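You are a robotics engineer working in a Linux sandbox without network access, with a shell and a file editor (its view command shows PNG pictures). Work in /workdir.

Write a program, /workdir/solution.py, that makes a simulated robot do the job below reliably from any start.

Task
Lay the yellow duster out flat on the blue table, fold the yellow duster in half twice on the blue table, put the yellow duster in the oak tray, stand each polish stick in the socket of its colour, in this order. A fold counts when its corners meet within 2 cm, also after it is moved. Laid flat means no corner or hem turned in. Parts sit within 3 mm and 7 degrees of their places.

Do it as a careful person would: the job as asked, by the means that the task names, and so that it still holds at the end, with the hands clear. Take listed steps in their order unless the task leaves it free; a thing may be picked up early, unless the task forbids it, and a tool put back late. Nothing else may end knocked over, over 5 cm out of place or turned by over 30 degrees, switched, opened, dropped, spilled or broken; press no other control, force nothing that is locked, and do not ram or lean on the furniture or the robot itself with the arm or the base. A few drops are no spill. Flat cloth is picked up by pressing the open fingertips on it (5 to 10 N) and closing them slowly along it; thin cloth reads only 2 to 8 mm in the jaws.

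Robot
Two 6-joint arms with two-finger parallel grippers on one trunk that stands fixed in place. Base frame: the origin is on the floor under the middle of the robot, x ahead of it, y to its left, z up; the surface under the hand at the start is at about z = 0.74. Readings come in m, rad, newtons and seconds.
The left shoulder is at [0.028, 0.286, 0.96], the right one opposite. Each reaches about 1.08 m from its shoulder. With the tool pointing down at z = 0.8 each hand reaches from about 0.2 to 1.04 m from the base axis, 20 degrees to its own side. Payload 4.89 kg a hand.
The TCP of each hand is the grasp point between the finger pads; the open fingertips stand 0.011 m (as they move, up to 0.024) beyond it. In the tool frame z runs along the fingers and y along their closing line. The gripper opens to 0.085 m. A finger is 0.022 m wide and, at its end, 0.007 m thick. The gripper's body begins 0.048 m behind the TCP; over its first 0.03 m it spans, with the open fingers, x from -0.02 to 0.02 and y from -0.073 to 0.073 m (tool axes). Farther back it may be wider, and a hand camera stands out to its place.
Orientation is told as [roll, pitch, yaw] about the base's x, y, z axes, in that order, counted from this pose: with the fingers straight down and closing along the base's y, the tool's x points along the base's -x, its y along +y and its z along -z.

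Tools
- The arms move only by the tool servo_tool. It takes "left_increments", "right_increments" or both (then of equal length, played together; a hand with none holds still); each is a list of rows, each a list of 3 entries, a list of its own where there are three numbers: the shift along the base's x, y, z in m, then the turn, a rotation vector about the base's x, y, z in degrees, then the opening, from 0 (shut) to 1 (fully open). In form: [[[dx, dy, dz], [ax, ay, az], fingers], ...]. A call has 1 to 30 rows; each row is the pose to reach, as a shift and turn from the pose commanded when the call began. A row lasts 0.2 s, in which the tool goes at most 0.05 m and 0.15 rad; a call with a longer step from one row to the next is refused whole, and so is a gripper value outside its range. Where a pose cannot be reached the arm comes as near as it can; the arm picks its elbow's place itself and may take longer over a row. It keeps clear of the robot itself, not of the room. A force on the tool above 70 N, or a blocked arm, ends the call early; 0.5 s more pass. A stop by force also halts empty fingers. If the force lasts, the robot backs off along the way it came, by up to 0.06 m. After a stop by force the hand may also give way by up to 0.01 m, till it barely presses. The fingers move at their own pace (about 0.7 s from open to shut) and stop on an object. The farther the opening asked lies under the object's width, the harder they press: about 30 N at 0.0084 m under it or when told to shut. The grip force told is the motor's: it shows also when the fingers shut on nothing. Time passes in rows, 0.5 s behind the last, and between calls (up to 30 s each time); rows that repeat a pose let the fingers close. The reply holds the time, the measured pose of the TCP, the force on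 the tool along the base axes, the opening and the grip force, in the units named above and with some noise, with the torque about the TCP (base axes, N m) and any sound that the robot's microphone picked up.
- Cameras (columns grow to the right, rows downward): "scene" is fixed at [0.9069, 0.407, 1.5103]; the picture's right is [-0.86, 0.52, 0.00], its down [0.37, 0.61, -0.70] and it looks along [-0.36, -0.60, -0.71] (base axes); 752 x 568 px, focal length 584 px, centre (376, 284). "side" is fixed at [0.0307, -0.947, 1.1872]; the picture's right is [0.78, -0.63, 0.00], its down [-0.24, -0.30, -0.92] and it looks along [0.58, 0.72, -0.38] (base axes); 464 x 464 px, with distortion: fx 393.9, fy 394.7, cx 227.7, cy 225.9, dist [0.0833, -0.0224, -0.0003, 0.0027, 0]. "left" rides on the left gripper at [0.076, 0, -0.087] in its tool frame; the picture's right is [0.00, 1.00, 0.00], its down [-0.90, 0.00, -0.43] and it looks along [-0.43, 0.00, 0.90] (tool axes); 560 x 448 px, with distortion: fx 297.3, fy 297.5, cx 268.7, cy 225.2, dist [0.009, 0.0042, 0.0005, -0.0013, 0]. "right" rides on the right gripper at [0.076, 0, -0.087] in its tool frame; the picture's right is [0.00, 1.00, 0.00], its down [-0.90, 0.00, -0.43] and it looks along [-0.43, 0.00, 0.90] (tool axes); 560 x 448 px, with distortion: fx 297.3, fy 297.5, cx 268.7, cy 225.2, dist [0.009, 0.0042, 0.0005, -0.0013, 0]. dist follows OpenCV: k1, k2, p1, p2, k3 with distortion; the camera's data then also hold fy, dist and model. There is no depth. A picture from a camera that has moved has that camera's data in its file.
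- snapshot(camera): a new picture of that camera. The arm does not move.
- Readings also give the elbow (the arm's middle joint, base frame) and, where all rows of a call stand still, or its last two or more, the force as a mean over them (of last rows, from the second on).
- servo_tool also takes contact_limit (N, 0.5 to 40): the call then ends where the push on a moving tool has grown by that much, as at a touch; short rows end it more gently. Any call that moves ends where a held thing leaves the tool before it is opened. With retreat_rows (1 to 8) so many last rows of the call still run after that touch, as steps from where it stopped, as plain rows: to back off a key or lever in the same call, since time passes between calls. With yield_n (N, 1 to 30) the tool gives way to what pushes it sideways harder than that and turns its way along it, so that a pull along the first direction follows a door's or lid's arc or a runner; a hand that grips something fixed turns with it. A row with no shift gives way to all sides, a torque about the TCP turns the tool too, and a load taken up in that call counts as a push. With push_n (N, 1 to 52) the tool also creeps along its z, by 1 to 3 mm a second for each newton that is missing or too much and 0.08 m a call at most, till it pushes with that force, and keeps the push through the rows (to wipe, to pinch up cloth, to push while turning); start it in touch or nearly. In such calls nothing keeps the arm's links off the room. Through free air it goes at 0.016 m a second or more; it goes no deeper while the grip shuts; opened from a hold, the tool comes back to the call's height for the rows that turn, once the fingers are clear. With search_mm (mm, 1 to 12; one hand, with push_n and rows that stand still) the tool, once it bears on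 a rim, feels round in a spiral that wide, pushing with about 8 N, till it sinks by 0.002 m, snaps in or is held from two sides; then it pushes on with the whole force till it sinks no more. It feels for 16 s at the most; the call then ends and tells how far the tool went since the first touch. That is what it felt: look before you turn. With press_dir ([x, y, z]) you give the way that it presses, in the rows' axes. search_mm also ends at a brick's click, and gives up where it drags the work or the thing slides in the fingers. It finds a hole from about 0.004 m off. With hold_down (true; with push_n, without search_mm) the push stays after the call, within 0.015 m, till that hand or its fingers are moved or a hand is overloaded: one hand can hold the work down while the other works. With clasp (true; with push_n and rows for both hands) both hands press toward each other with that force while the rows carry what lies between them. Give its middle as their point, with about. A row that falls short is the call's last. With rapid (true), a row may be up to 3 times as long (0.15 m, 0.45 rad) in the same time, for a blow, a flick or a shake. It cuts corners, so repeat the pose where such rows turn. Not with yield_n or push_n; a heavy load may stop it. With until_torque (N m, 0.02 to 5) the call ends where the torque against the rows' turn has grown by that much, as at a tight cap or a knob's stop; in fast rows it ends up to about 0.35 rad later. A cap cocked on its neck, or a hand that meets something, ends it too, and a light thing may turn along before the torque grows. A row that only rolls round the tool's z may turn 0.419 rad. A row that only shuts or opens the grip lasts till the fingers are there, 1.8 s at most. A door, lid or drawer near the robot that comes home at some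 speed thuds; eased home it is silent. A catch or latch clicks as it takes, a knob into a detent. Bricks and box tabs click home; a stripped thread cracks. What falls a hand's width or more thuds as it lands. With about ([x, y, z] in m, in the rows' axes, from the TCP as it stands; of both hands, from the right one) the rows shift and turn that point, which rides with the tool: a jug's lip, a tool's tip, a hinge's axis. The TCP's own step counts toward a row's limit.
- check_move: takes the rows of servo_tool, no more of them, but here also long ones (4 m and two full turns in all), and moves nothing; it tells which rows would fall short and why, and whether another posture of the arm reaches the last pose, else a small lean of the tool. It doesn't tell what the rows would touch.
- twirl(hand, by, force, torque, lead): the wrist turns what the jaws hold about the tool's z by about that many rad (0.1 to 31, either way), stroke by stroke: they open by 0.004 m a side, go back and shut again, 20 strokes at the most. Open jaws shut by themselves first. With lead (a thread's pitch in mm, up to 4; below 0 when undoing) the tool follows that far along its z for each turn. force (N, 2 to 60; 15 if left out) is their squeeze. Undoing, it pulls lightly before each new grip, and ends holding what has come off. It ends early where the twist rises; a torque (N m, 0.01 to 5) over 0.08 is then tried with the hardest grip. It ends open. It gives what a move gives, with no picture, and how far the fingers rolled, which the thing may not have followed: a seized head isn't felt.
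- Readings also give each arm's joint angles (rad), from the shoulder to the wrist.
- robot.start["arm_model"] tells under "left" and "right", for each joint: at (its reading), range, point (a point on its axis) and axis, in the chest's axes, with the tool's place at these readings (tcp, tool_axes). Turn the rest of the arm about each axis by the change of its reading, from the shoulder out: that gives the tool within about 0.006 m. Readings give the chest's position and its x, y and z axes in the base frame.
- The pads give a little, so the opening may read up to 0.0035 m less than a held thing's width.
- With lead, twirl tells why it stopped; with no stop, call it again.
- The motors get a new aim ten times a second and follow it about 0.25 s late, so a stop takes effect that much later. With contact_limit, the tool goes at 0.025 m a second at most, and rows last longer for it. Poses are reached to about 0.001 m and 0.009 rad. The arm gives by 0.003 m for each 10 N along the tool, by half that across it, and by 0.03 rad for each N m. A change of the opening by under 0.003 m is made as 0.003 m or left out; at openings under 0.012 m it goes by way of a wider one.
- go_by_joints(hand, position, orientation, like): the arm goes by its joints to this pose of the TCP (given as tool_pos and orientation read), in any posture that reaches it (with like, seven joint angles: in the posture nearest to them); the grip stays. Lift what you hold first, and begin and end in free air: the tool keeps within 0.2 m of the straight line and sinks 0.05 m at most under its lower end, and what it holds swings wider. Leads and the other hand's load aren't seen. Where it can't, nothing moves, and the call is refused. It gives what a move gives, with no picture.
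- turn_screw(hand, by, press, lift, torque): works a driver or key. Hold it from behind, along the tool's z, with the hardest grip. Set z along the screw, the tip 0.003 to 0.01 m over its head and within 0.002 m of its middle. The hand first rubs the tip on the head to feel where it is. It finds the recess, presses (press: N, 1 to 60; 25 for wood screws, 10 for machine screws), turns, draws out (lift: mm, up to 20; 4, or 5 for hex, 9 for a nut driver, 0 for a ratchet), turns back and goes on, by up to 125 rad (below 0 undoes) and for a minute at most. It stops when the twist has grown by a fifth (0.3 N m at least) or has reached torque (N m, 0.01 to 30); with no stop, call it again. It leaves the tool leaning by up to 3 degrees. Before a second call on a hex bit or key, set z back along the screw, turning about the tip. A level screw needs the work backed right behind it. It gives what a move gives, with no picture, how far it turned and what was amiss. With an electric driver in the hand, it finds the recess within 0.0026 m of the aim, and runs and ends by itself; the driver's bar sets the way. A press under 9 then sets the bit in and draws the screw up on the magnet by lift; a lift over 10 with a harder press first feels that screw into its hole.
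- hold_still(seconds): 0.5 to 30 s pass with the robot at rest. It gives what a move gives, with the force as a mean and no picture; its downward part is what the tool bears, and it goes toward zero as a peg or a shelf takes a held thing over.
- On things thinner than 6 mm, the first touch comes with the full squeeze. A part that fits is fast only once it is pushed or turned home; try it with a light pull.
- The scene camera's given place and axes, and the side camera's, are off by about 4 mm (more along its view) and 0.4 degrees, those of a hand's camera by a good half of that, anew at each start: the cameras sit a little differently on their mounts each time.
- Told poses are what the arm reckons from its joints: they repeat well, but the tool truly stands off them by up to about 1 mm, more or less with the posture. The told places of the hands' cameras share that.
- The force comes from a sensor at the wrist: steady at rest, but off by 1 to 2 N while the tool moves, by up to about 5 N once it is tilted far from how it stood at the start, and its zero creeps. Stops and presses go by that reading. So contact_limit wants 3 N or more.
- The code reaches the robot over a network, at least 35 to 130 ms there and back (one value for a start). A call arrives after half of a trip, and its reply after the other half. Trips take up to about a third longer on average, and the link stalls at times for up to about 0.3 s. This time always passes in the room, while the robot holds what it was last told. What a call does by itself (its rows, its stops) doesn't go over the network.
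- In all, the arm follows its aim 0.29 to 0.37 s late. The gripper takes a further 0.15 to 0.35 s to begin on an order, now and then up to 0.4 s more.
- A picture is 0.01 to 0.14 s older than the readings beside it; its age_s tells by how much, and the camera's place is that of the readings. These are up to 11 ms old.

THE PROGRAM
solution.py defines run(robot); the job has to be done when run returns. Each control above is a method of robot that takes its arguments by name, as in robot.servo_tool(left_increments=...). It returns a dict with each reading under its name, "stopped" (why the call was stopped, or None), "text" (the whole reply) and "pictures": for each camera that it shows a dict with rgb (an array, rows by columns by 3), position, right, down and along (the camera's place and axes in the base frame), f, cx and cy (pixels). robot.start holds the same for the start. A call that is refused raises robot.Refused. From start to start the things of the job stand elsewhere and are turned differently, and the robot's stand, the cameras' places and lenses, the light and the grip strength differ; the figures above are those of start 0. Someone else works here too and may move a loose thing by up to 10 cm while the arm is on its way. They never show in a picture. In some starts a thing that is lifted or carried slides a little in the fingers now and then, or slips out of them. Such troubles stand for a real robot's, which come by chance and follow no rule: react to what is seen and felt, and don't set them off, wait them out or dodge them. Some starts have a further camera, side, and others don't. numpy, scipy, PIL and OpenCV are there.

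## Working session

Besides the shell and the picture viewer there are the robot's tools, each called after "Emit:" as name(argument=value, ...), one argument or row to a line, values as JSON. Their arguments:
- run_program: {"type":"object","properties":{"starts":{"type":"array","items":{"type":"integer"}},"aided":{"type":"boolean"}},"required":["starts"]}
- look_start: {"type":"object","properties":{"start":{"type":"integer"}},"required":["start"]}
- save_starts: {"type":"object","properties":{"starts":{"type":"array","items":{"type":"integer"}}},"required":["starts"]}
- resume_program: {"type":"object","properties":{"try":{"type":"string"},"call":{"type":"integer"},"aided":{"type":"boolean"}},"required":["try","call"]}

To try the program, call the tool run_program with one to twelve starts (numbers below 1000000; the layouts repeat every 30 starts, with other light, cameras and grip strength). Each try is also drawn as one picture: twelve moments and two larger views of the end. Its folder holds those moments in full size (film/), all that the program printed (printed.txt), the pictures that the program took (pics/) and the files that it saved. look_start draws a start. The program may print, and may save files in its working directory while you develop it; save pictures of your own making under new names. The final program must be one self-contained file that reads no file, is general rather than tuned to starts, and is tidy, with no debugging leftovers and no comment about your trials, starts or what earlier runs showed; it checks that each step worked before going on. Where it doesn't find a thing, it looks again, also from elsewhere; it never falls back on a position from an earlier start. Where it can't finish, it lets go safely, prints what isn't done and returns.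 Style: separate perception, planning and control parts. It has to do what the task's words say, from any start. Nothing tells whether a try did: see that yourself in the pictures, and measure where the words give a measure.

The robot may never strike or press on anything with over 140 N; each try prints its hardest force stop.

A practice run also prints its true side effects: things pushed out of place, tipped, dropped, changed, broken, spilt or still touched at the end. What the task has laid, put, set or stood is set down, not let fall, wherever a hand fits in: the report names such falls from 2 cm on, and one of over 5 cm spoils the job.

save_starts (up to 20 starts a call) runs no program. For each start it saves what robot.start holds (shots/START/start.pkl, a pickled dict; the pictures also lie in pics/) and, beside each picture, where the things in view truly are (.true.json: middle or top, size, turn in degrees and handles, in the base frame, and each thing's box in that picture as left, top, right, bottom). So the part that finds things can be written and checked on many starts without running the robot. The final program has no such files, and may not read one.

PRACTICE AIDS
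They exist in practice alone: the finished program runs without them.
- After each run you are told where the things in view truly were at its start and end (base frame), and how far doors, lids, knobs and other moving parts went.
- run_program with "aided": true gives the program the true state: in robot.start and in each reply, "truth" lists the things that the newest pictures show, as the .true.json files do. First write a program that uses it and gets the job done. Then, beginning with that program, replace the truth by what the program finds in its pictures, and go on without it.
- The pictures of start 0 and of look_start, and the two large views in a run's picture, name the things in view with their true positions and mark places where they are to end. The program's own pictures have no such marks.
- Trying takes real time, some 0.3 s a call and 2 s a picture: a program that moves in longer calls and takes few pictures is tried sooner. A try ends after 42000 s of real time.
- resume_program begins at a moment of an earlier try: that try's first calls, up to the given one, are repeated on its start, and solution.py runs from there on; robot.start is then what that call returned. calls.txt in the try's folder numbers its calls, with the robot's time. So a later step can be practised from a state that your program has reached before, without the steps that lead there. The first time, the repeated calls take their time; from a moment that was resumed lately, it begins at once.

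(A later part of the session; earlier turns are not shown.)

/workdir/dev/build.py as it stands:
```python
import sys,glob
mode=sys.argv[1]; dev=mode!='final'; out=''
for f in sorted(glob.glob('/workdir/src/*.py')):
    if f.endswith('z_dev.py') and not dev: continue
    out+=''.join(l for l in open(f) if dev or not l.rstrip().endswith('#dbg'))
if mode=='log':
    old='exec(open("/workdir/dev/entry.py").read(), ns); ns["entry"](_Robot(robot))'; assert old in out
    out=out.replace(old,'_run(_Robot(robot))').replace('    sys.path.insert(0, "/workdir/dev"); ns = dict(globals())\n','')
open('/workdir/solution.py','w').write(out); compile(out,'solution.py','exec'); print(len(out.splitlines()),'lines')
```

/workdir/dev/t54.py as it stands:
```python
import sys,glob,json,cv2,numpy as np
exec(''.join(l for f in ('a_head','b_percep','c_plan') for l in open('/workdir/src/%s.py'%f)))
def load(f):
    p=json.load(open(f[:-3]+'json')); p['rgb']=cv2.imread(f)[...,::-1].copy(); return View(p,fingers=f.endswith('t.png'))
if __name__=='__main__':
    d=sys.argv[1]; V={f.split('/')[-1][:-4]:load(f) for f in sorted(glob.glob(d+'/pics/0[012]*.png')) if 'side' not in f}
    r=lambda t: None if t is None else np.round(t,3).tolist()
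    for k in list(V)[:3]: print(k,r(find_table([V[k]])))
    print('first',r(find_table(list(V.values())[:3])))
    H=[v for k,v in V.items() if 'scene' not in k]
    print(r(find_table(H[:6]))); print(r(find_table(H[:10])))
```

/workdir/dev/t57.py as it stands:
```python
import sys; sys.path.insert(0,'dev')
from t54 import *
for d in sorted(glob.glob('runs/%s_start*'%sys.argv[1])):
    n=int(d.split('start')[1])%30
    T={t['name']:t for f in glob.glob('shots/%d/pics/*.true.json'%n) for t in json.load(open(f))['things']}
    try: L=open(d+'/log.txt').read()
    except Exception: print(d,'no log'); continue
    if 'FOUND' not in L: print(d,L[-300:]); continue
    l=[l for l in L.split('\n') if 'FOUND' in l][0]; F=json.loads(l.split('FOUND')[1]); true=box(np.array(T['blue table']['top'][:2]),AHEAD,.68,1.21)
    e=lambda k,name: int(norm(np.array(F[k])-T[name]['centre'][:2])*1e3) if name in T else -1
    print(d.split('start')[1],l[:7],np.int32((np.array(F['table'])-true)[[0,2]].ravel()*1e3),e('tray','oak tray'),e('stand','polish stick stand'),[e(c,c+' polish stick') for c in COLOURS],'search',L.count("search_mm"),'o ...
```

Emit:
run_program(
  starts=[605,600,601,602,614,615,616,617,618,622,628,632],
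  aided=true,
)

```text
start 605: the program ran to its end; ended at 309 s after 189 calls; force stops 0; side effects: none; picture: runs/104_start605/film.png
truly, at the start (base frame, m): yellow duster middle [0.537, 0.13, 0.758], its own corners [[0.579, 0.188, 0.741], [0.606, 0.058, 0.741], [0.482, 0.131, 0.776], [0.515, 0.191, 0.741]], 34% lying open; blue table top [0.748, -0.155, 0.74], turned -90.0 degrees; duster tray top [0.555, -0.433, 0.745], turned -83.0 degrees; red polish stick middle [0.665, -0.054, 0.77], turned -151.0 degrees; white polish stick middle [0.772, 0.211, 0.77], turned 158.0 degrees; green polish stick middle [0.854, 0.129, 0.77], turned -165.0 degrees; blue polish stick middle [0.743, 0.005, 0.77], turned -5.0 degrees; oak tray middle [0.555, -0.433, 0.754], turned -83.0 degrees; polish stick stand middle [0.738, -0.445, 0.754], turned -90.0 degrees
truly, at the end (base frame, m): yellow duster middle [0.537, 0.13, 0.758], its own corners [[0.579, 0.188, 0.741], [0.606, 0.058, 0.741], [0.482, 0.131, 0.776], [0.515, 0.191, 0.741]], 34% lying open; blue table top [0.748, -0.155, 0.74], turned -90.0 degrees; duster tray top [0.555, -0.433, 0.745], turned -83.0 degrees; red polish stick middle [0.738, -0.373, 0.778], turned -148.0 degrees; white polish stick middle [0.738, -0.422, 0.778], turned 157.0 degrees; green polish stick middle [0.738, -0.47, 0.778], turned -166.0 degrees; blue polish stick middle [0.739, -0.517, 0.778], turned -12.0 degrees; oak tray middle [0.555, -0.433, 0.754], turned -83.0 degrees
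A stick slipped out of the fingers; it is looked for and taken again.

start 600: the program ran to its end; ended at 283 s after 170 calls; force stops 0; side effects: none; picture: runs/104_start600/film.png
truly, at the start (base frame, m): yellow duster middle [0.487, -0.053, 0.76], its own corners [[0.517, 0.044, 0.742], [0.574, -0.115, 0.741], [0.405, -0.068, 0.77], [0.454, 0.042, 0.741]], 35% lying open; blue table top [0.698, -0.255, 0.74], turned -90.0 degrees; duster tray top [0.517, -0.584, 0.745], turned -97.0 degrees; red polish stick middle [0.795, 0.106, 0.77], turned 141.0 degrees; white polish stick middle [0.885, -0.003, 0.77], turned 74.0 degrees; green polish stick middle [0.699, 0.087, 0.77], turned -125.0 degrees; blue polish stick middle [0.632, 0.179, 0.77], turned -30.0 degrees; oak tray middle [0.517, -0.584, 0.754], turned -97.0 degrees; polish stick stand middle [0.688, -0.545, 0.754], turned -90.0 degrees
truly, at the end (base frame, m): yellow duster middle [0.487, -0.053, 0.76], its own corners [[0.517, 0.044, 0.742], [0.574, -0.115, 0.741], [0.405, -0.068, 0.77], [0.454, 0.042, 0.741]], 35% lying open; blue table top [0.698, -0.255, 0.74], turned -90.0 degrees; duster tray top [0.517, -0.584, 0.745], turned -97.0 degrees; red polish stick middle [0.688, -0.473, 0.778], turned 141.0 degrees; white polish stick middle [0.688, -0.521, 0.778], turned 78.0 degrees; green polish stick middle [0.689, -0.569, 0.778], turned -124.0 degrees; blue polish stick middle [0.688, -0.617, 0.778], turned -31.0 degrees; oak tray middle [0.517, -0.584, 0.754], turned -97.0 degrees; polish stick stand middle [0.688, -0.545, 0.754], turned -90.0 degrees

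start 601: the program ran to its end; ended at 300 s after 185 calls; force stops 0; side effects: none; picture: runs/104_start601/film.png
truly, at the start (base frame, m): yellow duster middle [0.486, 0.228, 0.758], its own corners [[0.535, 0.279, 0.741], [0.532, 0.141, 0.741], [0.447, 0.233, 0.782], [0.448, 0.306, 0.741]], 35% lying open; blue table top [0.648, -0.055, 0.74], turned -90.0 degrees; duster tray top [0.465, -0.325, 0.745], turned -95.0 degrees; red polish stick middle [0.619, 0.07, 0.77], turned -119.0 degrees; white polish stick middle [0.634, 0.365, 0.77], turned -109.0 degrees; green polish stick middle [0.709, 0.196, 0.77], turned -141.0 degrees; blue polish stick middle [0.727, 0.38, 0.77], turned 157.0 degrees; oak tray middle [0.465, -0.325, 0.754], turned -95.0 degrees; polish stick stand middle [0.638, -0.345, 0.754], turned -90.0 degrees
truly, at the end (base frame, m): yellow duster middle [0.486, 0.228, 0.758], its own corners [[0.535, 0.279, 0.741], [0.532, 0.141, 0.741], [0.447, 0.233, 0.782], [0.448, 0.306, 0.741]], 35% lying open; blue table top [0.648, -0.055, 0.74], turned -90.0 degrees; duster tray top [0.465, -0.325, 0.745], turned -95.0 degrees; red polish stick middle [0.639, -0.272, 0.778], turned -155.0 degrees; white polish stick middle [0.639, -0.321, 0.778], turned -109.0 degrees; green polish stick middle [0.639, -0.369, 0.778], turned -142.0 degrees; blue polish stick middle [0.639, -0.417, 0.778], turned 157.0 degrees; oak tray middle [0.465, -0.325, 0.754], turned -95.0 degrees; polish stick stand middle [0.638, -0.344, 0.754], turned -90.0 degrees
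A stick slipped out of the fingers; it is looked for and taken again.

start 602: the program ran to its end; ended at 423 s after 223 calls; force stops 0; side effects: none; picture: runs/104_start602/film.png
truly, at the start (base frame, m): yellow duster middle [0.718, 0.658, 0.768], its own corners [[0.714, 0.7, 0.741], [0.79, 0.6, 0.741], [0.66, 0.626, 0.78], [0.701, 0.708, 0.741]], 22% lying open; blue table top [0.848, 0.345, 0.74], turned -90.0 degrees; duster tray top [0.645, 0.072, 0.745], turned -81.0 degrees; red polish stick middle [0.971, 0.662, 0.77], turned -11.0 degrees; white polish stick middle [0.807, 0.353, 0.77], turned 119.0 degrees; green polish stick middle [0.879, 0.485, 0.77], turned -137.0 degrees; blue polish stick middle [0.76, 0.722, 0.77], turned 41.0 degrees; oak tray middle [0.645, 0.072, 0.754], turned -81.0 degrees; polish stick stand middle [0.838, 0.055, 0.754], turned -90.0 degrees
truly, at the end (base frame, m): yellow duster middle [0.719, 0.658, 0.761], its own corners [[0.713, 0.693, 0.741], [0.79, 0.598, 0.741], [0.659, 0.625, 0.775], [0.702, 0.706, 0.741]], 23% lying open; blue table top [0.848, 0.345, 0.74], turned -90.0 degrees; duster tray top [0.645, 0.072, 0.745], turned -81.0 degrees; red polish stick middle [0.839, 0.127, 0.778], turned -11.0 degrees; white polish stick middle [0.838, 0.078, 0.778], turned 120.0 degrees; green polish stick middle [0.838, 0.032, 0.778], turned -64.0 degrees; blue polish stick middle [0.838, -0.017, 0.778], turned 41.0 degrees
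A stick slipped out of the fingers; it is looked for and taken again.
A stick slipped out of the fingers; it is looked for and taken again.

start 614: the program ran to its end; ended at 293 s after 184 calls; force stops 0; side effects: none; picture: runs/104_start614/film.png
truly, at the start (base frame, m): yellow duster middle [0.584, -0.005, 0.76], its own corners [[0.58, 0.074, 0.741], [0.693, -0.043, 0.741], [0.545, -0.015, 0.772], [0.527, 0.062, 0.741]], 35% lying open; blue table top [0.798, -0.205, 0.74], turned -90.0 degrees; duster tray top [0.604, -0.529, 0.745], turned -85.0 degrees; red polish stick middle [0.811, 0.217, 0.77], turned 144.0 degrees; white polish stick middle [0.797, -0.039, 0.77], turned -9.0 degrees; green polish stick middle [0.811, 0.009, 0.77], turned -97.0 degrees; blue polish stick middle [0.885, -0.091, 0.77], turned -39.0 degrees; oak tray middle [0.604, -0.529, 0.754], turned -85.0 degrees; polish stick stand middle [0.788, -0.495, 0.754], turned -90.0 degrees
truly, at the end (base frame, m): yellow duster middle [0.584, -0.005, 0.76], its own corners [[0.58, 0.074, 0.741], [0.693, -0.043, 0.741], [0.545, -0.015, 0.772], [0.527, 0.062, 0.741]], 35% lying open; blue table top [0.798, -0.205, 0.74], turned -90.0 degrees; duster tray top [0.604, -0.529, 0.745], turned -85.0 degrees; red polish stick middle [0.788, -0.423, 0.778], turned 145.0 degrees; white polish stick middle [0.788, -0.47, 0.778], turned -11.0 degrees; green polish stick middle [0.789, -0.518, 0.778], turned -98.0 degrees; blue polish stick middle [0.788, -0.566, 0.778], turned -40.0 degrees; oak tray middle [0.604, -0.529, 0.754], turned -85.0 degrees

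start 615: the program ran to its end; ended at 333 s after 209 calls; force stops 0; side effects: none; picture: runs/104_start615/film.png
truly, at the start (base frame, m): yellow duster middle [0.478, 0.253, 0.762], its own corners [[0.495, 0.328, 0.741], [0.563, 0.192, 0.743], [0.401, 0.243, 0.777], [0.436, 0.341, 0.741]], 30% lying open; blue table top [0.698, -0.005, 0.74], turned -90.0 degrees; duster tray top [0.493, -0.238, 0.745], turned -94.0 degrees; red polish stick middle [0.807, 0.317, 0.77], turned 102.0 degrees; white polish stick middle [0.793, 0.237, 0.77], turned -46.0 degrees; green polish stick middle [0.785, 0.389, 0.77], turned -8.0 degrees; blue polish stick middle [0.711, 0.376, 0.77], turned -98.0 degrees; oak tray middle [0.493, -0.238, 0.754], turned -94.0 degrees; polish stick stand middle [0.688, -0.295, 0.754], turned -90.0 degrees
truly, at the end (base frame, m): yellow duster middle [0.477, 0.253, 0.754], its own corners [[0.508, 0.34, 0.744], [0.563, 0.19, 0.741], [0.403, 0.246, 0.756], [0.434, 0.342, 0.741]], 31% lying open; blue table top [0.698, -0.005, 0.74], turned -90.0 degrees; duster tray top [0.493, -0.238, 0.745], turned -94.0 degrees; red polish stick middle [0.688, -0.223, 0.778], turned 101.0 degrees; white polish stick middle [0.688, -0.27, 0.778], turned -46.0 degrees; green polish stick middle [0.689, -0.319, 0.778], turned -11.0 degrees; blue polish stick middle [0.688, -0.367, 0.778], turned -101.0 degrees

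start 616: the program ran to its end; ended at 316 s after 189 calls; force stops 0; side effects: none; picture: runs/104_start616/film.png
truly, at the start (base frame, m): yellow duster middle [0.676, -0.016, 0.755], its own corners [[0.703, 0.059, 0.741], [0.761, -0.072, 0.741], [0.624, -0.02, 0.774], [0.628, 0.049, 0.741]], 37% lying open; blue table top [0.848, -0.255, 0.74], turned -90.0 degrees; duster tray top [0.659, -0.493, 0.745], turned -90.0 degrees; red polish stick middle [0.848, 0.073, 0.77], turned 2.0 degrees; white polish stick middle [0.809, -0.075, 0.77], turned 45.0 degrees; green polish stick middle [0.943, 0.15, 0.77], turned 56.0 degrees; blue polish stick middle [0.92, -0.044, 0.77], turned 124.0 degrees; oak tray middle [0.659, -0.493, 0.754], turned -90.0 degrees
truly, at the end (base frame, m): yellow duster middle [0.676, -0.016, 0.755], its own corners [[0.703, 0.059, 0.741], [0.761, -0.072, 0.741], [0.624, -0.02, 0.774], [0.628, 0.049, 0.741]], 37% lying open; blue table top [0.848, -0.255, 0.74], turned -90.0 degrees; duster tray top [0.659, -0.493, 0.745], turned -90.0 degrees; red polish stick middle [0.839, -0.473, 0.778], turned 11.0 degrees; white polish stick middle [0.838, -0.521, 0.778], turned 46.0 degrees; green polish stick middle [0.839, -0.568, 0.778], turned 56.0 degrees; blue polish stick middle [0.839, -0.617, 0.778], turned 123.0 degrees; oak tray middle [0.659, -0.493, 0.754], turned -90.0 degrees
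A stick slipped out of the fingers; it is looked for and taken again.

start 617: the program ran to its end; ended at 253 s after 154 calls; force stops 0; side effects: none; picture: runs/104_start617/film.png
truly, at the start (base frame, m): yellow duster middle [0.526, 0.129, 0.756], its own corners [[0.556, 0.213, 0.742], [0.607, 0.066, 0.741], [0.456, 0.131, 0.75], [0.486, 0.214, 0.741]], 37% lying open; blue table top [0.698, -0.105, 0.74], turned -90.0 degrees; duster tray top [0.531, -0.332, 0.745], turned -90.0 degrees; red polish stick middle [0.715, 0.077, 0.77], turned -50.0 degrees; white polish stick middle [0.791, 0.108, 0.77], turned -143.0 degrees; green polish stick middle [0.747, 0.195, 0.77], turned -133.0 degrees; blue polish stick middle [0.693, 0.234, 0.77], turned -48.0 degrees; oak tray middle [0.531, -0.332, 0.754], turned -90.0 degrees; polish stick stand middle [0.688, -0.395, 0.754], turned -90.0 degrees
truly, at the end (base frame, m): yellow duster middle [0.526, 0.129, 0.756], its own corners [[0.556, 0.213, 0.742], [0.607, 0.066, 0.741], [0.456, 0.131, 0.75], [0.486, 0.214, 0.741]], 37% lying open; blue table top [0.698, -0.105, 0.74], turned -90.0 degrees; duster tray top [0.531, -0.332, 0.745], turned -90.0 degrees; red polish stick middle [0.688, -0.324, 0.778], turned -51.0 degrees; white polish stick middle [0.688, -0.372, 0.778], turned -144.0 degrees; green polish stick middle [0.689, -0.419, 0.778], turned -132.0 degrees; blue polish stick middle [0.688, -0.466, 0.778], turned -48.0 degrees; oak tray middle [0.531, -0.332, 0.754], turned -90.0 degrees

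start 618: the program ran to its end; ended at 347 s after 201 calls; force stops 0; side effects: none; picture: runs/104_start618/film.png
truly, at the start (base frame, m): yellow duster middle [0.593, 0.196, 0.756], its own corners [[0.636, 0.254, 0.741], [0.654, 0.116, 0.741], [0.543, 0.202, 0.758], [0.564, 0.272, 0.741]], 36% lying open; blue table top [0.798, -0.055, 0.74], turned -90.0 degrees; duster tray top [0.581, -0.349, 0.745], turned -93.0 degrees; red polish stick middle [0.769, 0.073, 0.77], turned 71.0 degrees; white polish stick middle [0.627, 0.339, 0.77], turned 174.0 degrees; green polish stick middle [0.654, 0.044, 0.77], turned 56.0 degrees; blue polish stick middle [0.816, 0.331, 0.77], turned -62.0 degrees; oak tray middle [0.581, -0.349, 0.754], turned -93.0 degrees; polish stick stand middle [0.788, -0.345, 0.754], turned -90.0 degrees
truly, at the end (base frame, m): yellow duster middle [0.593, 0.193, 0.752], its own corners [[0.641, 0.26, 0.741], [0.654, 0.115, 0.741], [0.542, 0.203, 0.755], [0.547, 0.268, 0.741]], 35% lying open; blue table top [0.798, -0.055, 0.74], turned -90.0 degrees; duster tray top [0.581, -0.349, 0.745], turned -93.0 degrees; red polish stick middle [0.789, -0.273, 0.778], turned 70.0 degrees; white polish stick middle [0.789, -0.321, 0.778], turned 168.0 degrees; green polish stick middle [0.789, -0.369, 0.778], turned 56.0 degrees; blue polish stick middle [0.788, -0.417, 0.778], turned -62.0 degrees; oak tray middle [0.581, -0.349, 0.754], turned -93.0 degrees

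start 622: the program ran to its end; ended at 251 s after 154 calls; force stops 0; side effects: none; picture: runs/104_start622/film.png
truly, at the start (base frame, m): yellow duster middle [0.519, -0.005, 0.759], its own corners [[0.582, 0.039, 0.741], [0.554, -0.099, 0.741], [0.48, 0.003, 0.791], [0.507, 0.075, 0.741]], 31% lying open; blue table top [0.748, -0.255, 0.74], turned -90.0 degrees; duster tray top [0.536, -0.569, 0.745], turned -94.0 degrees; red polish stick middle [0.721, -0.059, 0.77], turned 165.0 degrees; white polish stick middle [0.839, 0.014, 0.77], turned 119.0 degrees; green polish stick middle [0.737, 0.144, 0.77], turned -117.0 degrees; blue polish stick middle [0.881, -0.174, 0.77], turned -71.0 degrees; oak tray middle [0.536, -0.569, 0.754], turned -94.0 degrees; polish stick stand middle [0.738, -0.545, 0.754], turned -90.0 degrees
truly, at the end (base frame, m): yellow duster middle [0.519, -0.005, 0.759], its own corners [[0.582, 0.039, 0.741], [0.554, -0.099, 0.741], [0.48, 0.003, 0.791], [0.507, 0.075, 0.741]], 31% lying open; blue table top [0.748, -0.255, 0.74], turned -90.0 degrees; duster tray top [0.536, -0.569, 0.745], turned -94.0 degrees; red polish stick middle [0.738, -0.473, 0.778], turned 168.0 degrees; white polish stick middle [0.738, -0.522, 0.778], turned 120.0 degrees; green polish stick middle [0.738, -0.57, 0.778], turned -117.0 degrees; blue polish stick middle [0.738, -0.616, 0.778], turned -72.0 degrees; oak tray middle [0.536, -0.569, 0.754], turned -94.0 degrees

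start 628: the program ran to its end; ended at 331 s after 197 calls; force stops 0; side effects: none; picture: runs/104_start628/film.png
truly, at the start (base frame, m): yellow duster middle [0.633, 0.122, 0.758], its own corners [[0.694, 0.174, 0.741], [0.7, 0.04, 0.741], [0.572, 0.111, 0.781], [0.598, 0.17, 0.741]], 34% lying open; blue table top [0.848, -0.155, 0.74], turned -90.0 degrees; duster tray top [0.636, -0.372, 0.745], turned -89.0 degrees; red polish stick middle [0.863, 0.199, 0.77], turned 41.0 degrees; white polish stick middle [0.746, -0.032, 0.77], turned -109.0 degrees; green polish stick middle [0.81, 0.312, 0.77], turned 68.0 degrees; blue polish stick middle [0.97, -0.09, 0.77], turned -96.0 degrees; oak tray middle [0.636, -0.372, 0.754], turned -89.0 degrees
truly, at the end (base frame, m): yellow duster middle [0.633, 0.122, 0.758], its own corners [[0.694, 0.174, 0.741], [0.7, 0.04, 0.741], [0.572, 0.111, 0.781], [0.598, 0.17, 0.741]], 34% lying open; blue table top [0.848, -0.155, 0.74], turned -90.0 degrees; duster tray top [0.636, -0.372, 0.745], turned -89.0 degrees; red polish stick middle [0.838, -0.372, 0.778], turned 40.0 degrees; white polish stick middle [0.838, -0.42, 0.778], turned -108.0 degrees; green polish stick middle [0.838, -0.47, 0.778], turned 69.0 degrees; blue polish stick middle [0.838, -0.516, 0.778], turned -100.0 degrees; oak tray middle [0.636, -0.372, 0.754], turned -89.0 degrees
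A stick slipped out of the fingers; it is looked for and taken again.

start 632: the program ran to its end; ended at 466 s after 242 calls; force stops 0; side effects: none; picture: runs/104_start632/film.png
truly, at the start (base frame, m): yellow duster middle [0.718, 0.658, 0.768], its own corners [[0.714, 0.7, 0.741], [0.79, 0.6, 0.741], [0.66, 0.626, 0.78], [0.701, 0.708, 0.741]], 22% lying open; blue table top [0.848, 0.345, 0.74], turned -90.0 degrees; duster tray top [0.645, 0.072, 0.745], turned -81.0 degrees; red polish stick middle [0.971, 0.662, 0.77], turned -11.0 degrees; white polish stick middle [0.807, 0.353, 0.77], turned 119.0 degrees; green polish stick middle [0.879, 0.485, 0.77], turned -137.0 degrees; blue polish stick middle [0.76, 0.722, 0.77], turned 41.0 degrees; oak tray middle [0.645, 0.072, 0.754], turned -81.0 degrees; polish stick stand middle [0.838, 0.055, 0.754], turned -90.0 degrees
truly, at the end (base frame, m): yellow duster middle [0.72, 0.658, 0.761], its own corners [[0.716, 0.693, 0.747], [0.79, 0.598, 0.741], [0.659, 0.624, 0.776], [0.701, 0.706, 0.741]], 23% lying open; blue table top [0.848, 0.345, 0.74], turned -90.0 degrees; duster tray top [0.645, 0.072, 0.745], turned -81.0 degrees; red polish stick middle [0.838, 0.126, 0.778], turned -11.0 degrees; white polish stick middle [0.838, 0.079, 0.778], turned 124.0 degrees; green polish stick middle [0.838, 0.031, 0.778], turned -145.0 degrees; blue polish stick middle [0.838, -0.017, 0.778], turned 12.0 degrees
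A stick slipped out of the fingers; it is looked for and taken again.
A stick slipped out of the fingers; it is looked for and taken again.
A stick slipped out of the fingers; it is looked for and taken again.
```

```bash
cd /workdir; cp solution_v18.py solution.py; python3 dev/t57.py 104
```

```text
600 [ 56.6| [  2 -10   6   7] 5 3 [3, 5, 4, 5] search 0 ok
601 [ 56.5| [12 -5  7  5] 1 1 [1, 3, 4, 3] search 0 ok
602 [ 70.9| [  7 -15  12   5] 2 -1 [5, 10, 2, 2] search 0 ok
605 [ 55.2| [  7 -10  12  10] 3 4 [2, 3, 3, 2] search 0 ok
614 [ 54.0| [  7 -10   6   0] 3 2 [5, 1, 3, 2] search 0 ok
615 [ 51.9| [  2 -10   6   5] 3 2 [5, 6, 6, 3] search 0 ok
616 [ 36.7| [ 7 -5  7  5] 2 -1 [2, 3, 3, 2] search 0 ok
617 [ 39.9| [  2 -10   6   5] 6 6 [1, 0, 0, 2] search 0 ok
618 [ 53.1| [  7 -10   6   5] 5 -1 [1, 1, 2, 1] search 2 ok
622 [ 40.2| [  7 -10   6   5] 6 1 [2, 4, 4, 2] search 0 ok
628 [ 55.0| [  7 -10   8  10] 2 3 [3, 1, 2, 2] search 0 ok
632 [ 66.8| [  7 -10   7   5] 1 -1 [1, 8, 1, 1] search 1 ok
```

```bash
cd /workdir; python3 dev/build.py final; cmp solution.py solution_v18.py && echo same; python3 -m pyflakes solution.py 2>&1 | head -5; diff solution_v15.py solution.py | grep '^>' 
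```

```text
2062 lines
same
python3.13: No module named pyflakes
>     """Places whose views together show the whole table and a good margin round it."""
>     shares = np.array([(-0.38, 0.3), (-0.1, 0.25), (0.2, 0.25)])
>     return middle + size * np.vstack([shares, shares[::-1] * (1, -1)])
> OVER_STAND = 0.098                                  # clears the seated sticks even with one that has slid down
> def borderline(place, is_good):
>     """Whether a stick on this place might not pass, since it is seen a little off."""
>     return not all(is_good(place + 0.012 * spoke) for spoke in RIM[::5])
> 
> 
>     return reach_to_spare(hand, stick_pose(place, 0, 0).moved(rise=OVER_STAND))
>     return reaching(hand, stick_pose(socket + toward(yaw) * CAMERA_PLACE[0], yaw, 0).moved(rise=OVER_STAND))
>     return [pose.moved(rise=0.006), last.moved(rise=0.006), last.moved(rise=OVER_STAND)]
>         seen = [self.arms.view(hand) for hand in HANDS]
>         self.table = find_table(seen)
>         for _ in range(5):
>             good = sorted((p for p in free if is_good(p) and clear_of(p, keep_out, 0) and norm(p - stick.place) > 0.02),
>                           key=lambda p: (borderline(p, is_good),
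>                                          norm(p - stick.place) + cost(p) + 0.3 * passes(stick.place, p, others)))
>         """Moves every stick out of the lane and away from the duster; returns those that were in the way."""
>         cleared = []
>         while in_the_way := [colour for colour, stick in self.scene.sticks.items()
>                              if colour not in cleared and clearance(stick.place) < 0]:
>             hand = self.inserting_hand(colour)
>             cleared.append(colour)
>         return cleared
>         if not self.carry(hand, [seated.moved(rise=OVER_STAND), seated.moved(rise=0.05)]):
>             self.carry(hand, [arms.pose(hand).moved(rise=0.025), seated.moved(rise=OVER_STAND)])
```

Emit:
run_program(
  starts=[544,545,546,547,548,549,550,551,552,553,554,555],
)

```text
start 544: the program ran to its end; ended at 723 s after 360 calls; force stops 0; side effects: none; picture: runs/105_start544/film.png
truly, at the start (base frame, m): yellow duster middle [0.487, 0.126, 0.759], its own corners [[0.518, 0.197, 0.741], [0.55, 0.06, 0.741], [0.439, 0.122, 0.789], [0.442, 0.207, 0.741]], 31% lying open; blue table top [0.698, -0.155, 0.74], turned -90.0 degrees; duster tray top [0.5, -0.491, 0.745], turned -81.0 degrees; red polish stick middle [0.719, -0.041, 0.77], turned -43.0 degrees; white polish stick middle [0.745, 0.276, 0.77], turned -23.0 degrees; green polish stick middle [0.696, 0.097, 0.77], turned -79.0 degrees; blue polish stick middle [0.638, 0.259, 0.77], turned 176.0 degrees; polish stick stand middle [0.688, -0.445, 0.754], turned -90.0 degrees; oak tray middle [0.5, -0.491, 0.754], turned -81.0 degrees
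truly, at the end (base frame, m): yellow duster middle [0.493, -0.491, 0.749], its own corners [[0.411, -0.434, 0.748], [0.413, -0.44, 0.754], [0.409, -0.445, 0.746], [0.413, -0.434, 0.746]], 27% lying open; blue table top [0.698, -0.155, 0.74], turned -90.0 degrees; duster tray top [0.5, -0.491, 0.745], turned -81.0 degrees; red polish stick middle [0.688, -0.373, 0.778], turned -42.0 degrees; white polish stick middle [0.688, -0.421, 0.778], turned -24.0 degrees; green polish stick middle [0.689, -0.469, 0.778], turned -79.0 degrees; blue polish stick middle [0.689, -0.517, 0.778], turned 175.0 degrees; oak tray middle [0.5, -0.491, 0.754], turned -81.0 degrees; polish stick stand middle [0.688, -0.445, 0.754], turned -90.0 degrees
Done: the duster is folded and in the tray, and the sticks stand in their sockets.

start 545: the program ran to its end; ended at 956 s after 450 calls; force stops 0; side effects: none; picture: runs/105_start545/film.png
truly, at the start (base frame, m): yellow duster middle [0.537, 0.13, 0.758], its own corners [[0.579, 0.188, 0.741], [0.606, 0.058, 0.741], [0.482, 0.131, 0.776], [0.515, 0.191, 0.741]], 34% lying open; blue table top [0.748, -0.155, 0.74], turned -90.0 degrees; duster tray top [0.555, -0.433, 0.745], turned -83.0 degrees; red polish stick middle [0.665, -0.054, 0.77], turned -151.0 degrees; white polish stick middle [0.772, 0.211, 0.77], turned 158.0 degrees; green polish stick middle [0.854, 0.129, 0.77], turned -165.0 degrees; blue polish stick middle [0.743, 0.005, 0.77], turned -5.0 degrees; oak tray middle [0.555, -0.433, 0.754], turned -83.0 degrees
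truly, at the end (base frame, m): yellow duster middle [0.547, -0.434, 0.749], its own corners [[0.463, -0.384, 0.746], [0.468, -0.374, 0.746], [0.469, -0.375, 0.748], [0.471, -0.379, 0.75]], 27% lying open; blue table top [0.748, -0.155, 0.74], turned -90.0 degrees; duster tray top [0.555, -0.433, 0.745], turned -83.0 degrees; red polish stick middle [0.739, -0.373, 0.778], turned -151.0 degrees; white polish stick middle [0.738, -0.421, 0.778], turned 158.0 degrees; green polish stick middle [0.739, -0.469, 0.778], turned -168.0 degrees; blue polish stick middle [0.739, -0.517, 0.778], turned -168.0 degrees; oak tray middle [0.555, -0.433, 0.754], turned -83.0 degrees
A stick slipped out of the fingers; it is looked for and taken again.
A stick slipped out of the fingers; it is looked for and taken again.
Done: the duster is folded and in the tray, and the sticks stand in their sockets.

start 546: the program ran to its end; ended at 1072 s after 480 calls; force stops 0; side effects: none; picture: runs/105_start546/film.png
truly, at the start (base frame, m): yellow duster middle [0.568, 0.044, 0.756], its own corners [[0.621, 0.098, 0.741], [0.632, -0.036, 0.741], [0.514, 0.046, 0.778], [0.523, 0.112, 0.741]], 36% lying open; blue table top [0.748, -0.255, 0.74], turned -90.0 degrees; duster tray top [0.546, -0.588, 0.745], turned -83.0 degrees; red polish stick middle [0.815, 0.075, 0.77], turned 67.0 degrees; white polish stick middle [0.733, -0.109, 0.77], turned 145.0 degrees; green polish stick middle [0.815, 0.162, 0.77], turned -101.0 degrees; blue polish stick middle [0.854, -0.148, 0.77], turned -138.0 degrees; oak tray middle [0.546, -0.588, 0.754], turned -83.0 degrees; polish stick stand middle [0.738, -0.545, 0.754], turned -90.0 degrees
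truly, at the end (base frame, m): yellow duster middle [0.542, -0.591, 0.75], its own corners [[0.462, -0.54, 0.746], [0.467, -0.527, 0.746], [0.468, -0.53, 0.748], [0.463, -0.535, 0.752]], 27% lying open; blue table top [0.748, -0.255, 0.74], turned -90.0 degrees; duster tray top [0.546, -0.588, 0.745], turned -83.0 degrees; red polish stick middle [0.739, -0.473, 0.778], turned 62.0 degrees; white polish stick middle [0.739, -0.521, 0.778], turned -15.0 degrees; green polish stick middle [0.739, -0.569, 0.778], turned -100.0 degrees; blue polish stick middle [0.739, -0.616, 0.778], turned -138.0 degrees; oak tray middle [0.546, -0.588, 0.754], turned -83.0 degrees
The duster did not come out truly folded.
A stick slipped out of the fingers; it is looked for and taken again.
A stick slipped out of the fingers; it is looked for and taken again.
A stick slipped out of the fingers; it is looked for and taken again.
Done: the duster is folded and in the tray, and the sticks stand in their sockets.

start 547: the program ran to its end; ended at 753 s after 355 calls; force stops 0; side effects: none; picture: runs/105_start547/film.png
truly, at the start (base frame, m): yellow duster middle [0.457, -0.038, 0.758], its own corners [[0.504, 0.024, 0.741], [0.554, -0.11, 0.741], [0.399, -0.036, 0.769], [0.425, 0.025, 0.741]], 37% lying open; blue table top [0.698, -0.255, 0.74], turned -90.0 degrees; duster tray top [0.494, -0.584, 0.745], turned -91.0 degrees; red polish stick middle [0.799, 0.127, 0.77], turned -10.0 degrees; white polish stick middle [0.709, 0.073, 0.77], turned 19.0 degrees; green polish stick middle [0.603, -0.162, 0.77], turned -111.0 degrees; blue polish stick middle [0.788, -0.123, 0.77], turned -132.0 degrees; oak tray middle [0.494, -0.584, 0.754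], turned -91.0 degrees; polish stick stand middle [0.688, -0.545, 0.754], turned -90.0 degrees
truly, at the end (base frame, m): yellow duster middle [0.486, -0.586, 0.749], its own corners [[0.413, -0.524, 0.746], [0.415, -0.516, 0.746], [0.42, -0.514, 0.748], [0.42, -0.518, 0.75]], 27% lying open; blue table top [0.698, -0.255, 0.74], turned -90.0 degrees; duster tray top [0.494, -0.584, 0.745], turned -91.0 degrees; red polish stick middle [0.688, -0.473, 0.778], turned -12.0 degrees; white polish stick middle [0.688, -0.52, 0.778], turned 18.0 degrees; green polish stick middle [0.688, -0.568, 0.778], turned -111.0 degrees; blue polish stick middle [0.688, -0.616, 0.778], turned -132.0 degrees; oak tray middle [0.494, -0.584, 0.754], turned -91.0 degrees; polish stick stand middle [0.688, -0.545, 0.754], turned -90.0 degrees
Done: the duster is folded and in the tray, and the sticks stand in their sockets.

start 548: the program ran to its end; ended at 740 s after 347 calls; force stops 0; side effects: none; picture: runs/105_start548/film.png
truly, at the start (base frame, m): yellow duster middle [0.553, 0.042, 0.758], its own corners [[0.574, 0.115, 0.741], [0.627, -0.013, 0.741], [0.491, 0.038, 0.755], [0.489, 0.105, 0.741]], 33% lying open; blue table top [0.698, -0.205, 0.74], turned -90.0 degrees; duster tray top [0.5, -0.458, 0.745], turned -93.0 degrees; red polish stick middle [0.786, 0.289, 0.77], turned -77.0 degrees; white polish stick middle [0.661, 0.022, 0.77], turned -160.0 degrees; green polish stick middle [0.81, 0.171, 0.77], turned -92.0 degrees; blue polish stick middle [0.704, 0.213, 0.77], turned 83.0 degrees; oak tray middle [0.5, -0.458, 0.754], turned -93.0 degrees; polish stick stand middle [0.688, -0.495, 0.754], turned -90.0 degrees
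truly, at the end (base frame, m): yellow duster middle [0.497, -0.46, 0.749], its own corners [[0.433, -0.384, 0.748], [0.435, -0.389, 0.746], [0.432, -0.389, 0.75], [0.435, -0.383, 0.748]], 27% lying open; blue table top [0.698, -0.205, 0.74], turned -90.0 degrees; duster tray top [0.5, -0.458, 0.745], turned -93.0 degrees; red polish stick middle [0.688, -0.424, 0.778], turned -79.0 degrees; white polish stick middle [0.688, -0.471, 0.778], turned -160.0 degrees; green polish stick middle [0.688, -0.52, 0.778], turned -97.0 degrees; blue polish stick middle [0.688, -0.567, 0.778], turned 81.0 degrees; oak tray middle [0.5, -0.458, 0.754], turned -93.0 degrees; polish stick stand middle [0.688, -0.495, 0.754], turned -90.0 degrees
Done: the duster is folded and in the tray, and the sticks stand in their sockets.

start 549: the program ran to its end; ended at 662 s after 318 calls; force stops 0; side effects: none; picture: runs/105_start549/film.png
truly, at the start (base frame, m): yellow duster middle [0.514, 0.476, 0.758], its own corners [[0.536, 0.554, 0.754], [0.572, 0.415, 0.741], [0.406, 0.351, 0.741], [0.458, 0.565, 0.741]], 41% lying open; blue table top [0.698, 0.195, 0.74], turned -90.0 degrees; duster tray top [0.509, -0.141, 0.745], turned -100.0 degrees; red polish stick middle [0.852, 0.6, 0.77], turned 2.0 degrees; white polish stick middle [0.744, 0.233, 0.77], turned -39.0 degrees; green polish stick middle [0.81, 0.359, 0.77], turned -38.0 degrees; blue polish stick middle [0.791, 0.465, 0.77], turned -89.0 degrees; oak tray middle [0.509, -0.141, 0.754], turned -100.0 degrees; polish stick stand middle [0.688, -0.095, 0.754], turned -90.0 degrees
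truly, at the end (base frame, m): yellow duster middle [0.502, -0.141, 0.749], its own corners [[0.452, -0.058, 0.749], [0.447, -0.061, 0.746], [0.444, -0.063, 0.751], [0.448, -0.057, 0.75]], 27% lying open; blue table top [0.698, 0.195, 0.74], turned -90.0 degrees; duster tray top [0.509, -0.141, 0.745], turned -100.0 degrees; red polish stick middle [0.689, -0.023, 0.778], turned 14.0 degrees; white polish stick middle [0.688, -0.07, 0.778], turned -41.0 degrees; green polish stick middle [0.688, -0.118, 0.778], turned -34.0 degrees; blue polish stick middle [0.688, -0.167, 0.778], turned -85.0 degrees; lantern plinth middle [0.618, -0.59, 0.808], turned -90.0 degrees
Done: the duster is folded and in the tray, and the sticks stand in their sockets.

start 550: the program ran to its end; ended at 817 s after 377 calls; force stops 0; side effects: none; picture: runs/105_start550/film.png
truly, at the start (base frame, m): yellow duster middle [0.633, 0.203, 0.764], its own corners [[0.65, 0.272, 0.741], [0.691, 0.135, 0.741], [0.575, 0.206, 0.778], [0.588, 0.288, 0.744]], 26% lying open; blue table top [0.848, -0.055, 0.74], turned -90.0 degrees; duster tray top [0.652, -0.297, 0.745], turned -81.0 degrees; red polish stick middle [0.805, 0.35, 0.77], turned -160.0 degrees; white polish stick middle [1.008, 0.146, 0.77], turned 67.0 degrees; green polish stick middle [0.831, 0.082, 0.77], turned 168.0 degrees; blue polish stick middle [0.842, 0.143, 0.77], turned -59.0 degrees; oak tray middle [0.652, -0.297, 0.754], turned -81.0 degrees
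truly, at the end (base frame, m): yellow duster middle [0.652, -0.307, 0.749], its own corners [[0.599, -0.392, 0.749], [0.602, -0.389, 0.751], [0.607, -0.389, 0.746], [0.598, -0.39, 0.747]], 27% lying open; blue table top [0.848, -0.055, 0.74], turned -90.0 degrees; duster tray top [0.652, -0.297, 0.745], turned -81.0 degrees; red polish stick middle [0.838, -0.274, 0.778], turned -163.0 degrees; white polish stick middle [0.838, -0.322, 0.778], turned 67.0 degrees; green polish stick middle [0.838, -0.368, 0.778], turned 169.0 degrees; blue polish stick middle [0.838, -0.418, 0.778], turned -58.0 degrees
A stick slipped out of the fingers; it is looked for and taken again.
Done: the duster is folded and in the tray, and the sticks stand in their sockets.

start 551: the program ran to its end; ended at 1055 s after 473 calls; force stops 0; side effects: none; picture: runs/105_start551/film.png
truly, at the start (base frame, m): yellow duster middle [0.544, 0.212, 0.758], its own corners [[0.595, 0.286, 0.741], [0.6, 0.121, 0.741], [0.495, 0.213, 0.758], [0.495, 0.284, 0.741]], 33% lying open; blue table top [0.748, -0.105, 0.74], turned -90.0 degrees; duster tray top [0.555, -0.443, 0.745], turned -73.0 degrees; red polish stick middle [0.86, 0.02, 0.77], turned 94.0 degrees; white polish stick middle [0.809, 0.068, 0.77], turned -47.0 degrees; green polish stick middle [0.734, 0.153, 0.77], turned 41.0 degrees; blue polish stick middle [0.891, 0.157, 0.77], turned 19.0 degrees; oak tray middle [0.555, -0.443, 0.754], turned -73.0 degrees; polish stick stand middle [0.738, -0.395, 0.754], turned -90.0 degrees
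truly, at the end (base frame, m): yellow duster middle [0.552, -0.445, 0.749], its own corners [[0.465, -0.395, 0.748], [0.468, -0.403, 0.756], [0.467, -0.404, 0.746], [0.467, -0.398, 0.746]], 27% lying open; blue table top [0.748, -0.105, 0.74], turned -90.0 degrees; duster tray top [0.555, -0.443, 0.745], turned -73.0 degrees; red polish stick middle [0.738, -0.324, 0.778], turned 94.0 degrees; white polish stick middle [0.738, -0.371, 0.778], turned -48.0 degrees; green polish stick middle [0.738, -0.419, 0.778], turned 40.0 degrees; blue polish stick middle [0.738, -0.467, 0.778], turned 18.0 degrees; oak tray middle [0.555, -0.443, 0.754], turned -73.0 degrees
The duster did not come out truly folded.
Done: the duster is folded and in the tray, and the sticks stand in their sockets.

start 552: the program ran to its end; ended at 679 s after 330 calls; force stops 0; side effects: none; picture: runs/105_start552/film.png
truly, at the start (base frame, m): yellow duster middle [0.472, 0.135, 0.758], its own corners [[0.522, 0.191, 0.741], [0.537, 0.054, 0.741], [0.408, 0.136, 0.772], [0.431, 0.213, 0.741]], 36% lying open; blue table top [0.698, -0.155, 0.74], turned -90.0 degrees; duster tray top [0.523, -0.447, 0.745], turned -97.0 degrees; red polish stick middle [0.822, 0.18, 0.77], turned 157.0 degrees; white polish stick middle [0.72, 0.099, 0.77], turned 89.0 degrees; green polish stick middle [0.619, 0.252, 0.77], turned -54.0 degrees; blue polish stick middle [0.764, 0.2, 0.77], turned -19.0 degrees; polish stick stand middle [0.688, -0.445, 0.754], turned -90.0 degrees; oak tray middle [0.523, -0.447, 0.754], turned -97.0 degrees
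truly, at the end (base frame, m): yellow duster middle [0.523, -0.448, 0.749], its own corners [[0.464, -0.369, 0.748], [0.464, -0.367, 0.75], [0.463, -0.372, 0.751], [0.46, -0.377, 0.747]], 27% lying open; blue table top [0.698, -0.155, 0.74], turned -90.0 degrees; duster tray top [0.523, -0.447, 0.745], turned -97.0 degrees; red polish stick middle [0.688, -0.373, 0.778], turned 157.0 degrees; white polish stick middle [0.688, -0.421, 0.778], turned 88.0 degrees; green polish stick middle [0.689, -0.469, 0.778], turned -54.0 degrees; blue polish stick middle [0.688, -0.516, 0.778], turned -18.0 degrees; oak tray middle [0.523, -0.447, 0.754], turned -97.0 degrees; polish stick stand middle [0.688, -0.445, 0.754], turned -90.0 degrees
truly, parts that move: door lever turns from 0 (shut) to 40 (open) degrees: -0 at the start, -0 to -0 on the way, -0 at the end
Done: the duster is folded and in the tray, and the sticks stand in their sockets.

start 553: the program ran to its end; ended at 608 s after 301 calls; force stops 0; side effects: none; picture: runs/105_start553/film.png
truly, at the start (base frame, m): yellow duster middle [0.597, 0.033, 0.758], its own corners [[0.653, 0.084, 0.741], [0.634, -0.061, 0.741], [0.556, 0.036, 0.781], [0.587, 0.124, 0.744]], 34% lying open; blue table top [0.748, -0.255, 0.74], turned -90.0 degrees; duster tray top [0.567, -0.541, 0.745], turned -96.0 degrees; red polish stick middle [0.838, 0.003, 0.77], turned -131.0 degrees; white polish stick middle [0.79, 0.078, 0.77], turned -132.0 degrees; green polish stick middle [0.689, 0.075, 0.77], turned 126.0 degrees; blue polish stick middle [0.67, 0.158, 0.77], turned -138.0 degrees; oak tray middle [0.567, -0.541, 0.754], turned -96.0 degrees; polish stick stand middle [0.738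, -0.545, 0.754], turned -90.0 degrees
truly, at the end (base frame, m): yellow duster middle [0.566, -0.543, 0.749], its own corners [[0.504, -0.466, 0.753], [0.512, -0.462, 0.751], [0.512, -0.464, 0.749], [0.505, -0.469, 0.746]], 27% lying open; blue table top [0.748, -0.255, 0.74], turned -90.0 degrees; duster tray top [0.567, -0.541, 0.745], turned -96.0 degrees; red polish stick middle [0.739, -0.472, 0.778], turned -131.0 degrees; white polish stick middle [0.738, -0.52, 0.778], turned -131.0 degrees; green polish stick middle [0.738, -0.569, 0.778], turned 123.0 degrees; blue polish stick middle [0.738, -0.617, 0.778], turned -139.0 degrees; oak tray middle [0.567, -0.541, 0.754], turned -96.0 degrees
A stick slipped out of the fingers; it is looked for and taken again.
Done: the duster is folded and in the tray, and the sticks stand in their sockets.

start 554: the program ran to its end; ended at 1247 s after 547 calls; force stops 0; side effects: none; picture: runs/105_start554/film.png
truly, at the start (base frame, m): yellow duster middle [0.584, -0.005, 0.76], its own corners [[0.58, 0.073, 0.741], [0.693, -0.043, 0.741], [0.545, -0.015, 0.772], [0.527, 0.061, 0.741]], 35% lying open; blue table top [0.798, -0.205, 0.74], turned -90.0 degrees; duster tray top [0.604, -0.529, 0.745], turned -85.0 degrees; red polish stick middle [0.811, 0.217, 0.77], turned 144.0 degrees; white polish stick middle [0.797, -0.04, 0.77], turned -9.0 degrees; green polish stick middle [0.811, 0.009, 0.77], turned -97.0 degrees; blue polish stick middle [0.885, -0.091, 0.77], turned -40.0 degrees; oak tray middle [0.604, -0.529, 0.754], turned -85.0 degrees; polish stick stand middle [0.788, -0.495, 0.754], turned -90.0 degrees
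truly, at the end (base frame, m): yellow duster middle [0.604, -0.532, 0.749], its own corners [[0.535, -0.463, 0.746], [0.534, -0.47, 0.746], [0.531, -0.47, 0.753], [0.534, -0.464, 0.749]], 27% lying open; blue table top [0.798, -0.205, 0.74], turned -90.0 degrees; duster tray top [0.604, -0.529, 0.745], turned -85.0 degrees; red polish stick middle [0.789, -0.423, 0.778], turned 144.0 degrees; white polish stick middle [0.787, -0.471, 0.778], turned -11.0 degrees; green polish stick middle [0.789, -0.519, 0.778], turned -98.0 degrees; blue polish stick middle [0.789, -0.567, 0.778], turned -38.0 degrees; oak tray middle [0.604, -0.529, 0.754], turned -85.0 degrees
The duster did not come out truly folded.
Done: the duster is folded and in the tray, and the sticks stand in their sockets.

start 555: the program ran to its end; ended at 679 s after 349 calls; force stops 0; side effects: none; picture: runs/105_start555/film.png
truly, at the start (base frame, m): yellow duster middle [0.478, 0.253, 0.762], its own corners [[0.495, 0.328, 0.741], [0.563, 0.192, 0.743], [0.401, 0.243, 0.777], [0.436, 0.341, 0.741]], 30% lying open; blue table top [0.698, -0.005, 0.74], turned -90.0 degrees; duster tray top [0.493, -0.238, 0.745], turned -94.0 degrees; red polish stick middle [0.807, 0.317, 0.77], turned 101.0 degrees; white polish stick middle [0.794, 0.236, 0.77], turned -46.0 degrees; green polish stick middle [0.785, 0.389, 0.77], turned -8.0 degrees; blue polish stick middle [0.711, 0.376, 0.77], turned -98.0 degrees; oak tray middle [0.493, -0.238, 0.754], turned -94.0 degrees; polish stick stand middle [0.688, -0.295, 0.754], turned -90.0 degrees
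truly, at the end (base frame, m): yellow duster middle [0.49, -0.242, 0.749], its own corners [[0.433, -0.162, 0.747], [0.429, -0.168, 0.746], [0.427, -0.169, 0.753], [0.434, -0.161, 0.749]], 27% lying open; blue table top [0.698, -0.005, 0.74], turned -90.0 degrees; duster tray top [0.493, -0.238, 0.745], turned -94.0 degrees; red polish stick middle [0.688, -0.224, 0.778], turned 101.0 degrees; white polish stick middle [0.689, -0.271, 0.778], turned -46.0 degrees; green polish stick middle [0.689, -0.32, 0.778], turned -8.0 degrees; blue polish stick middle [0.688, -0.368, 0.778], turned -99.0 degrees
Done: the duster is folded and in the tray, and the sticks stand in their sockets.
```

```bash
cd /workdir && cmp solution.py solution_v18.py && echo same && wc -l solution.py && python3 dev/t50.py 105 && ls -la v/stages_105.jpg
```

```text
same
2062 solution.py
-rw-r--r-- 1 agent agent 535091 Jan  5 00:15 v/stages_105.jpg
```

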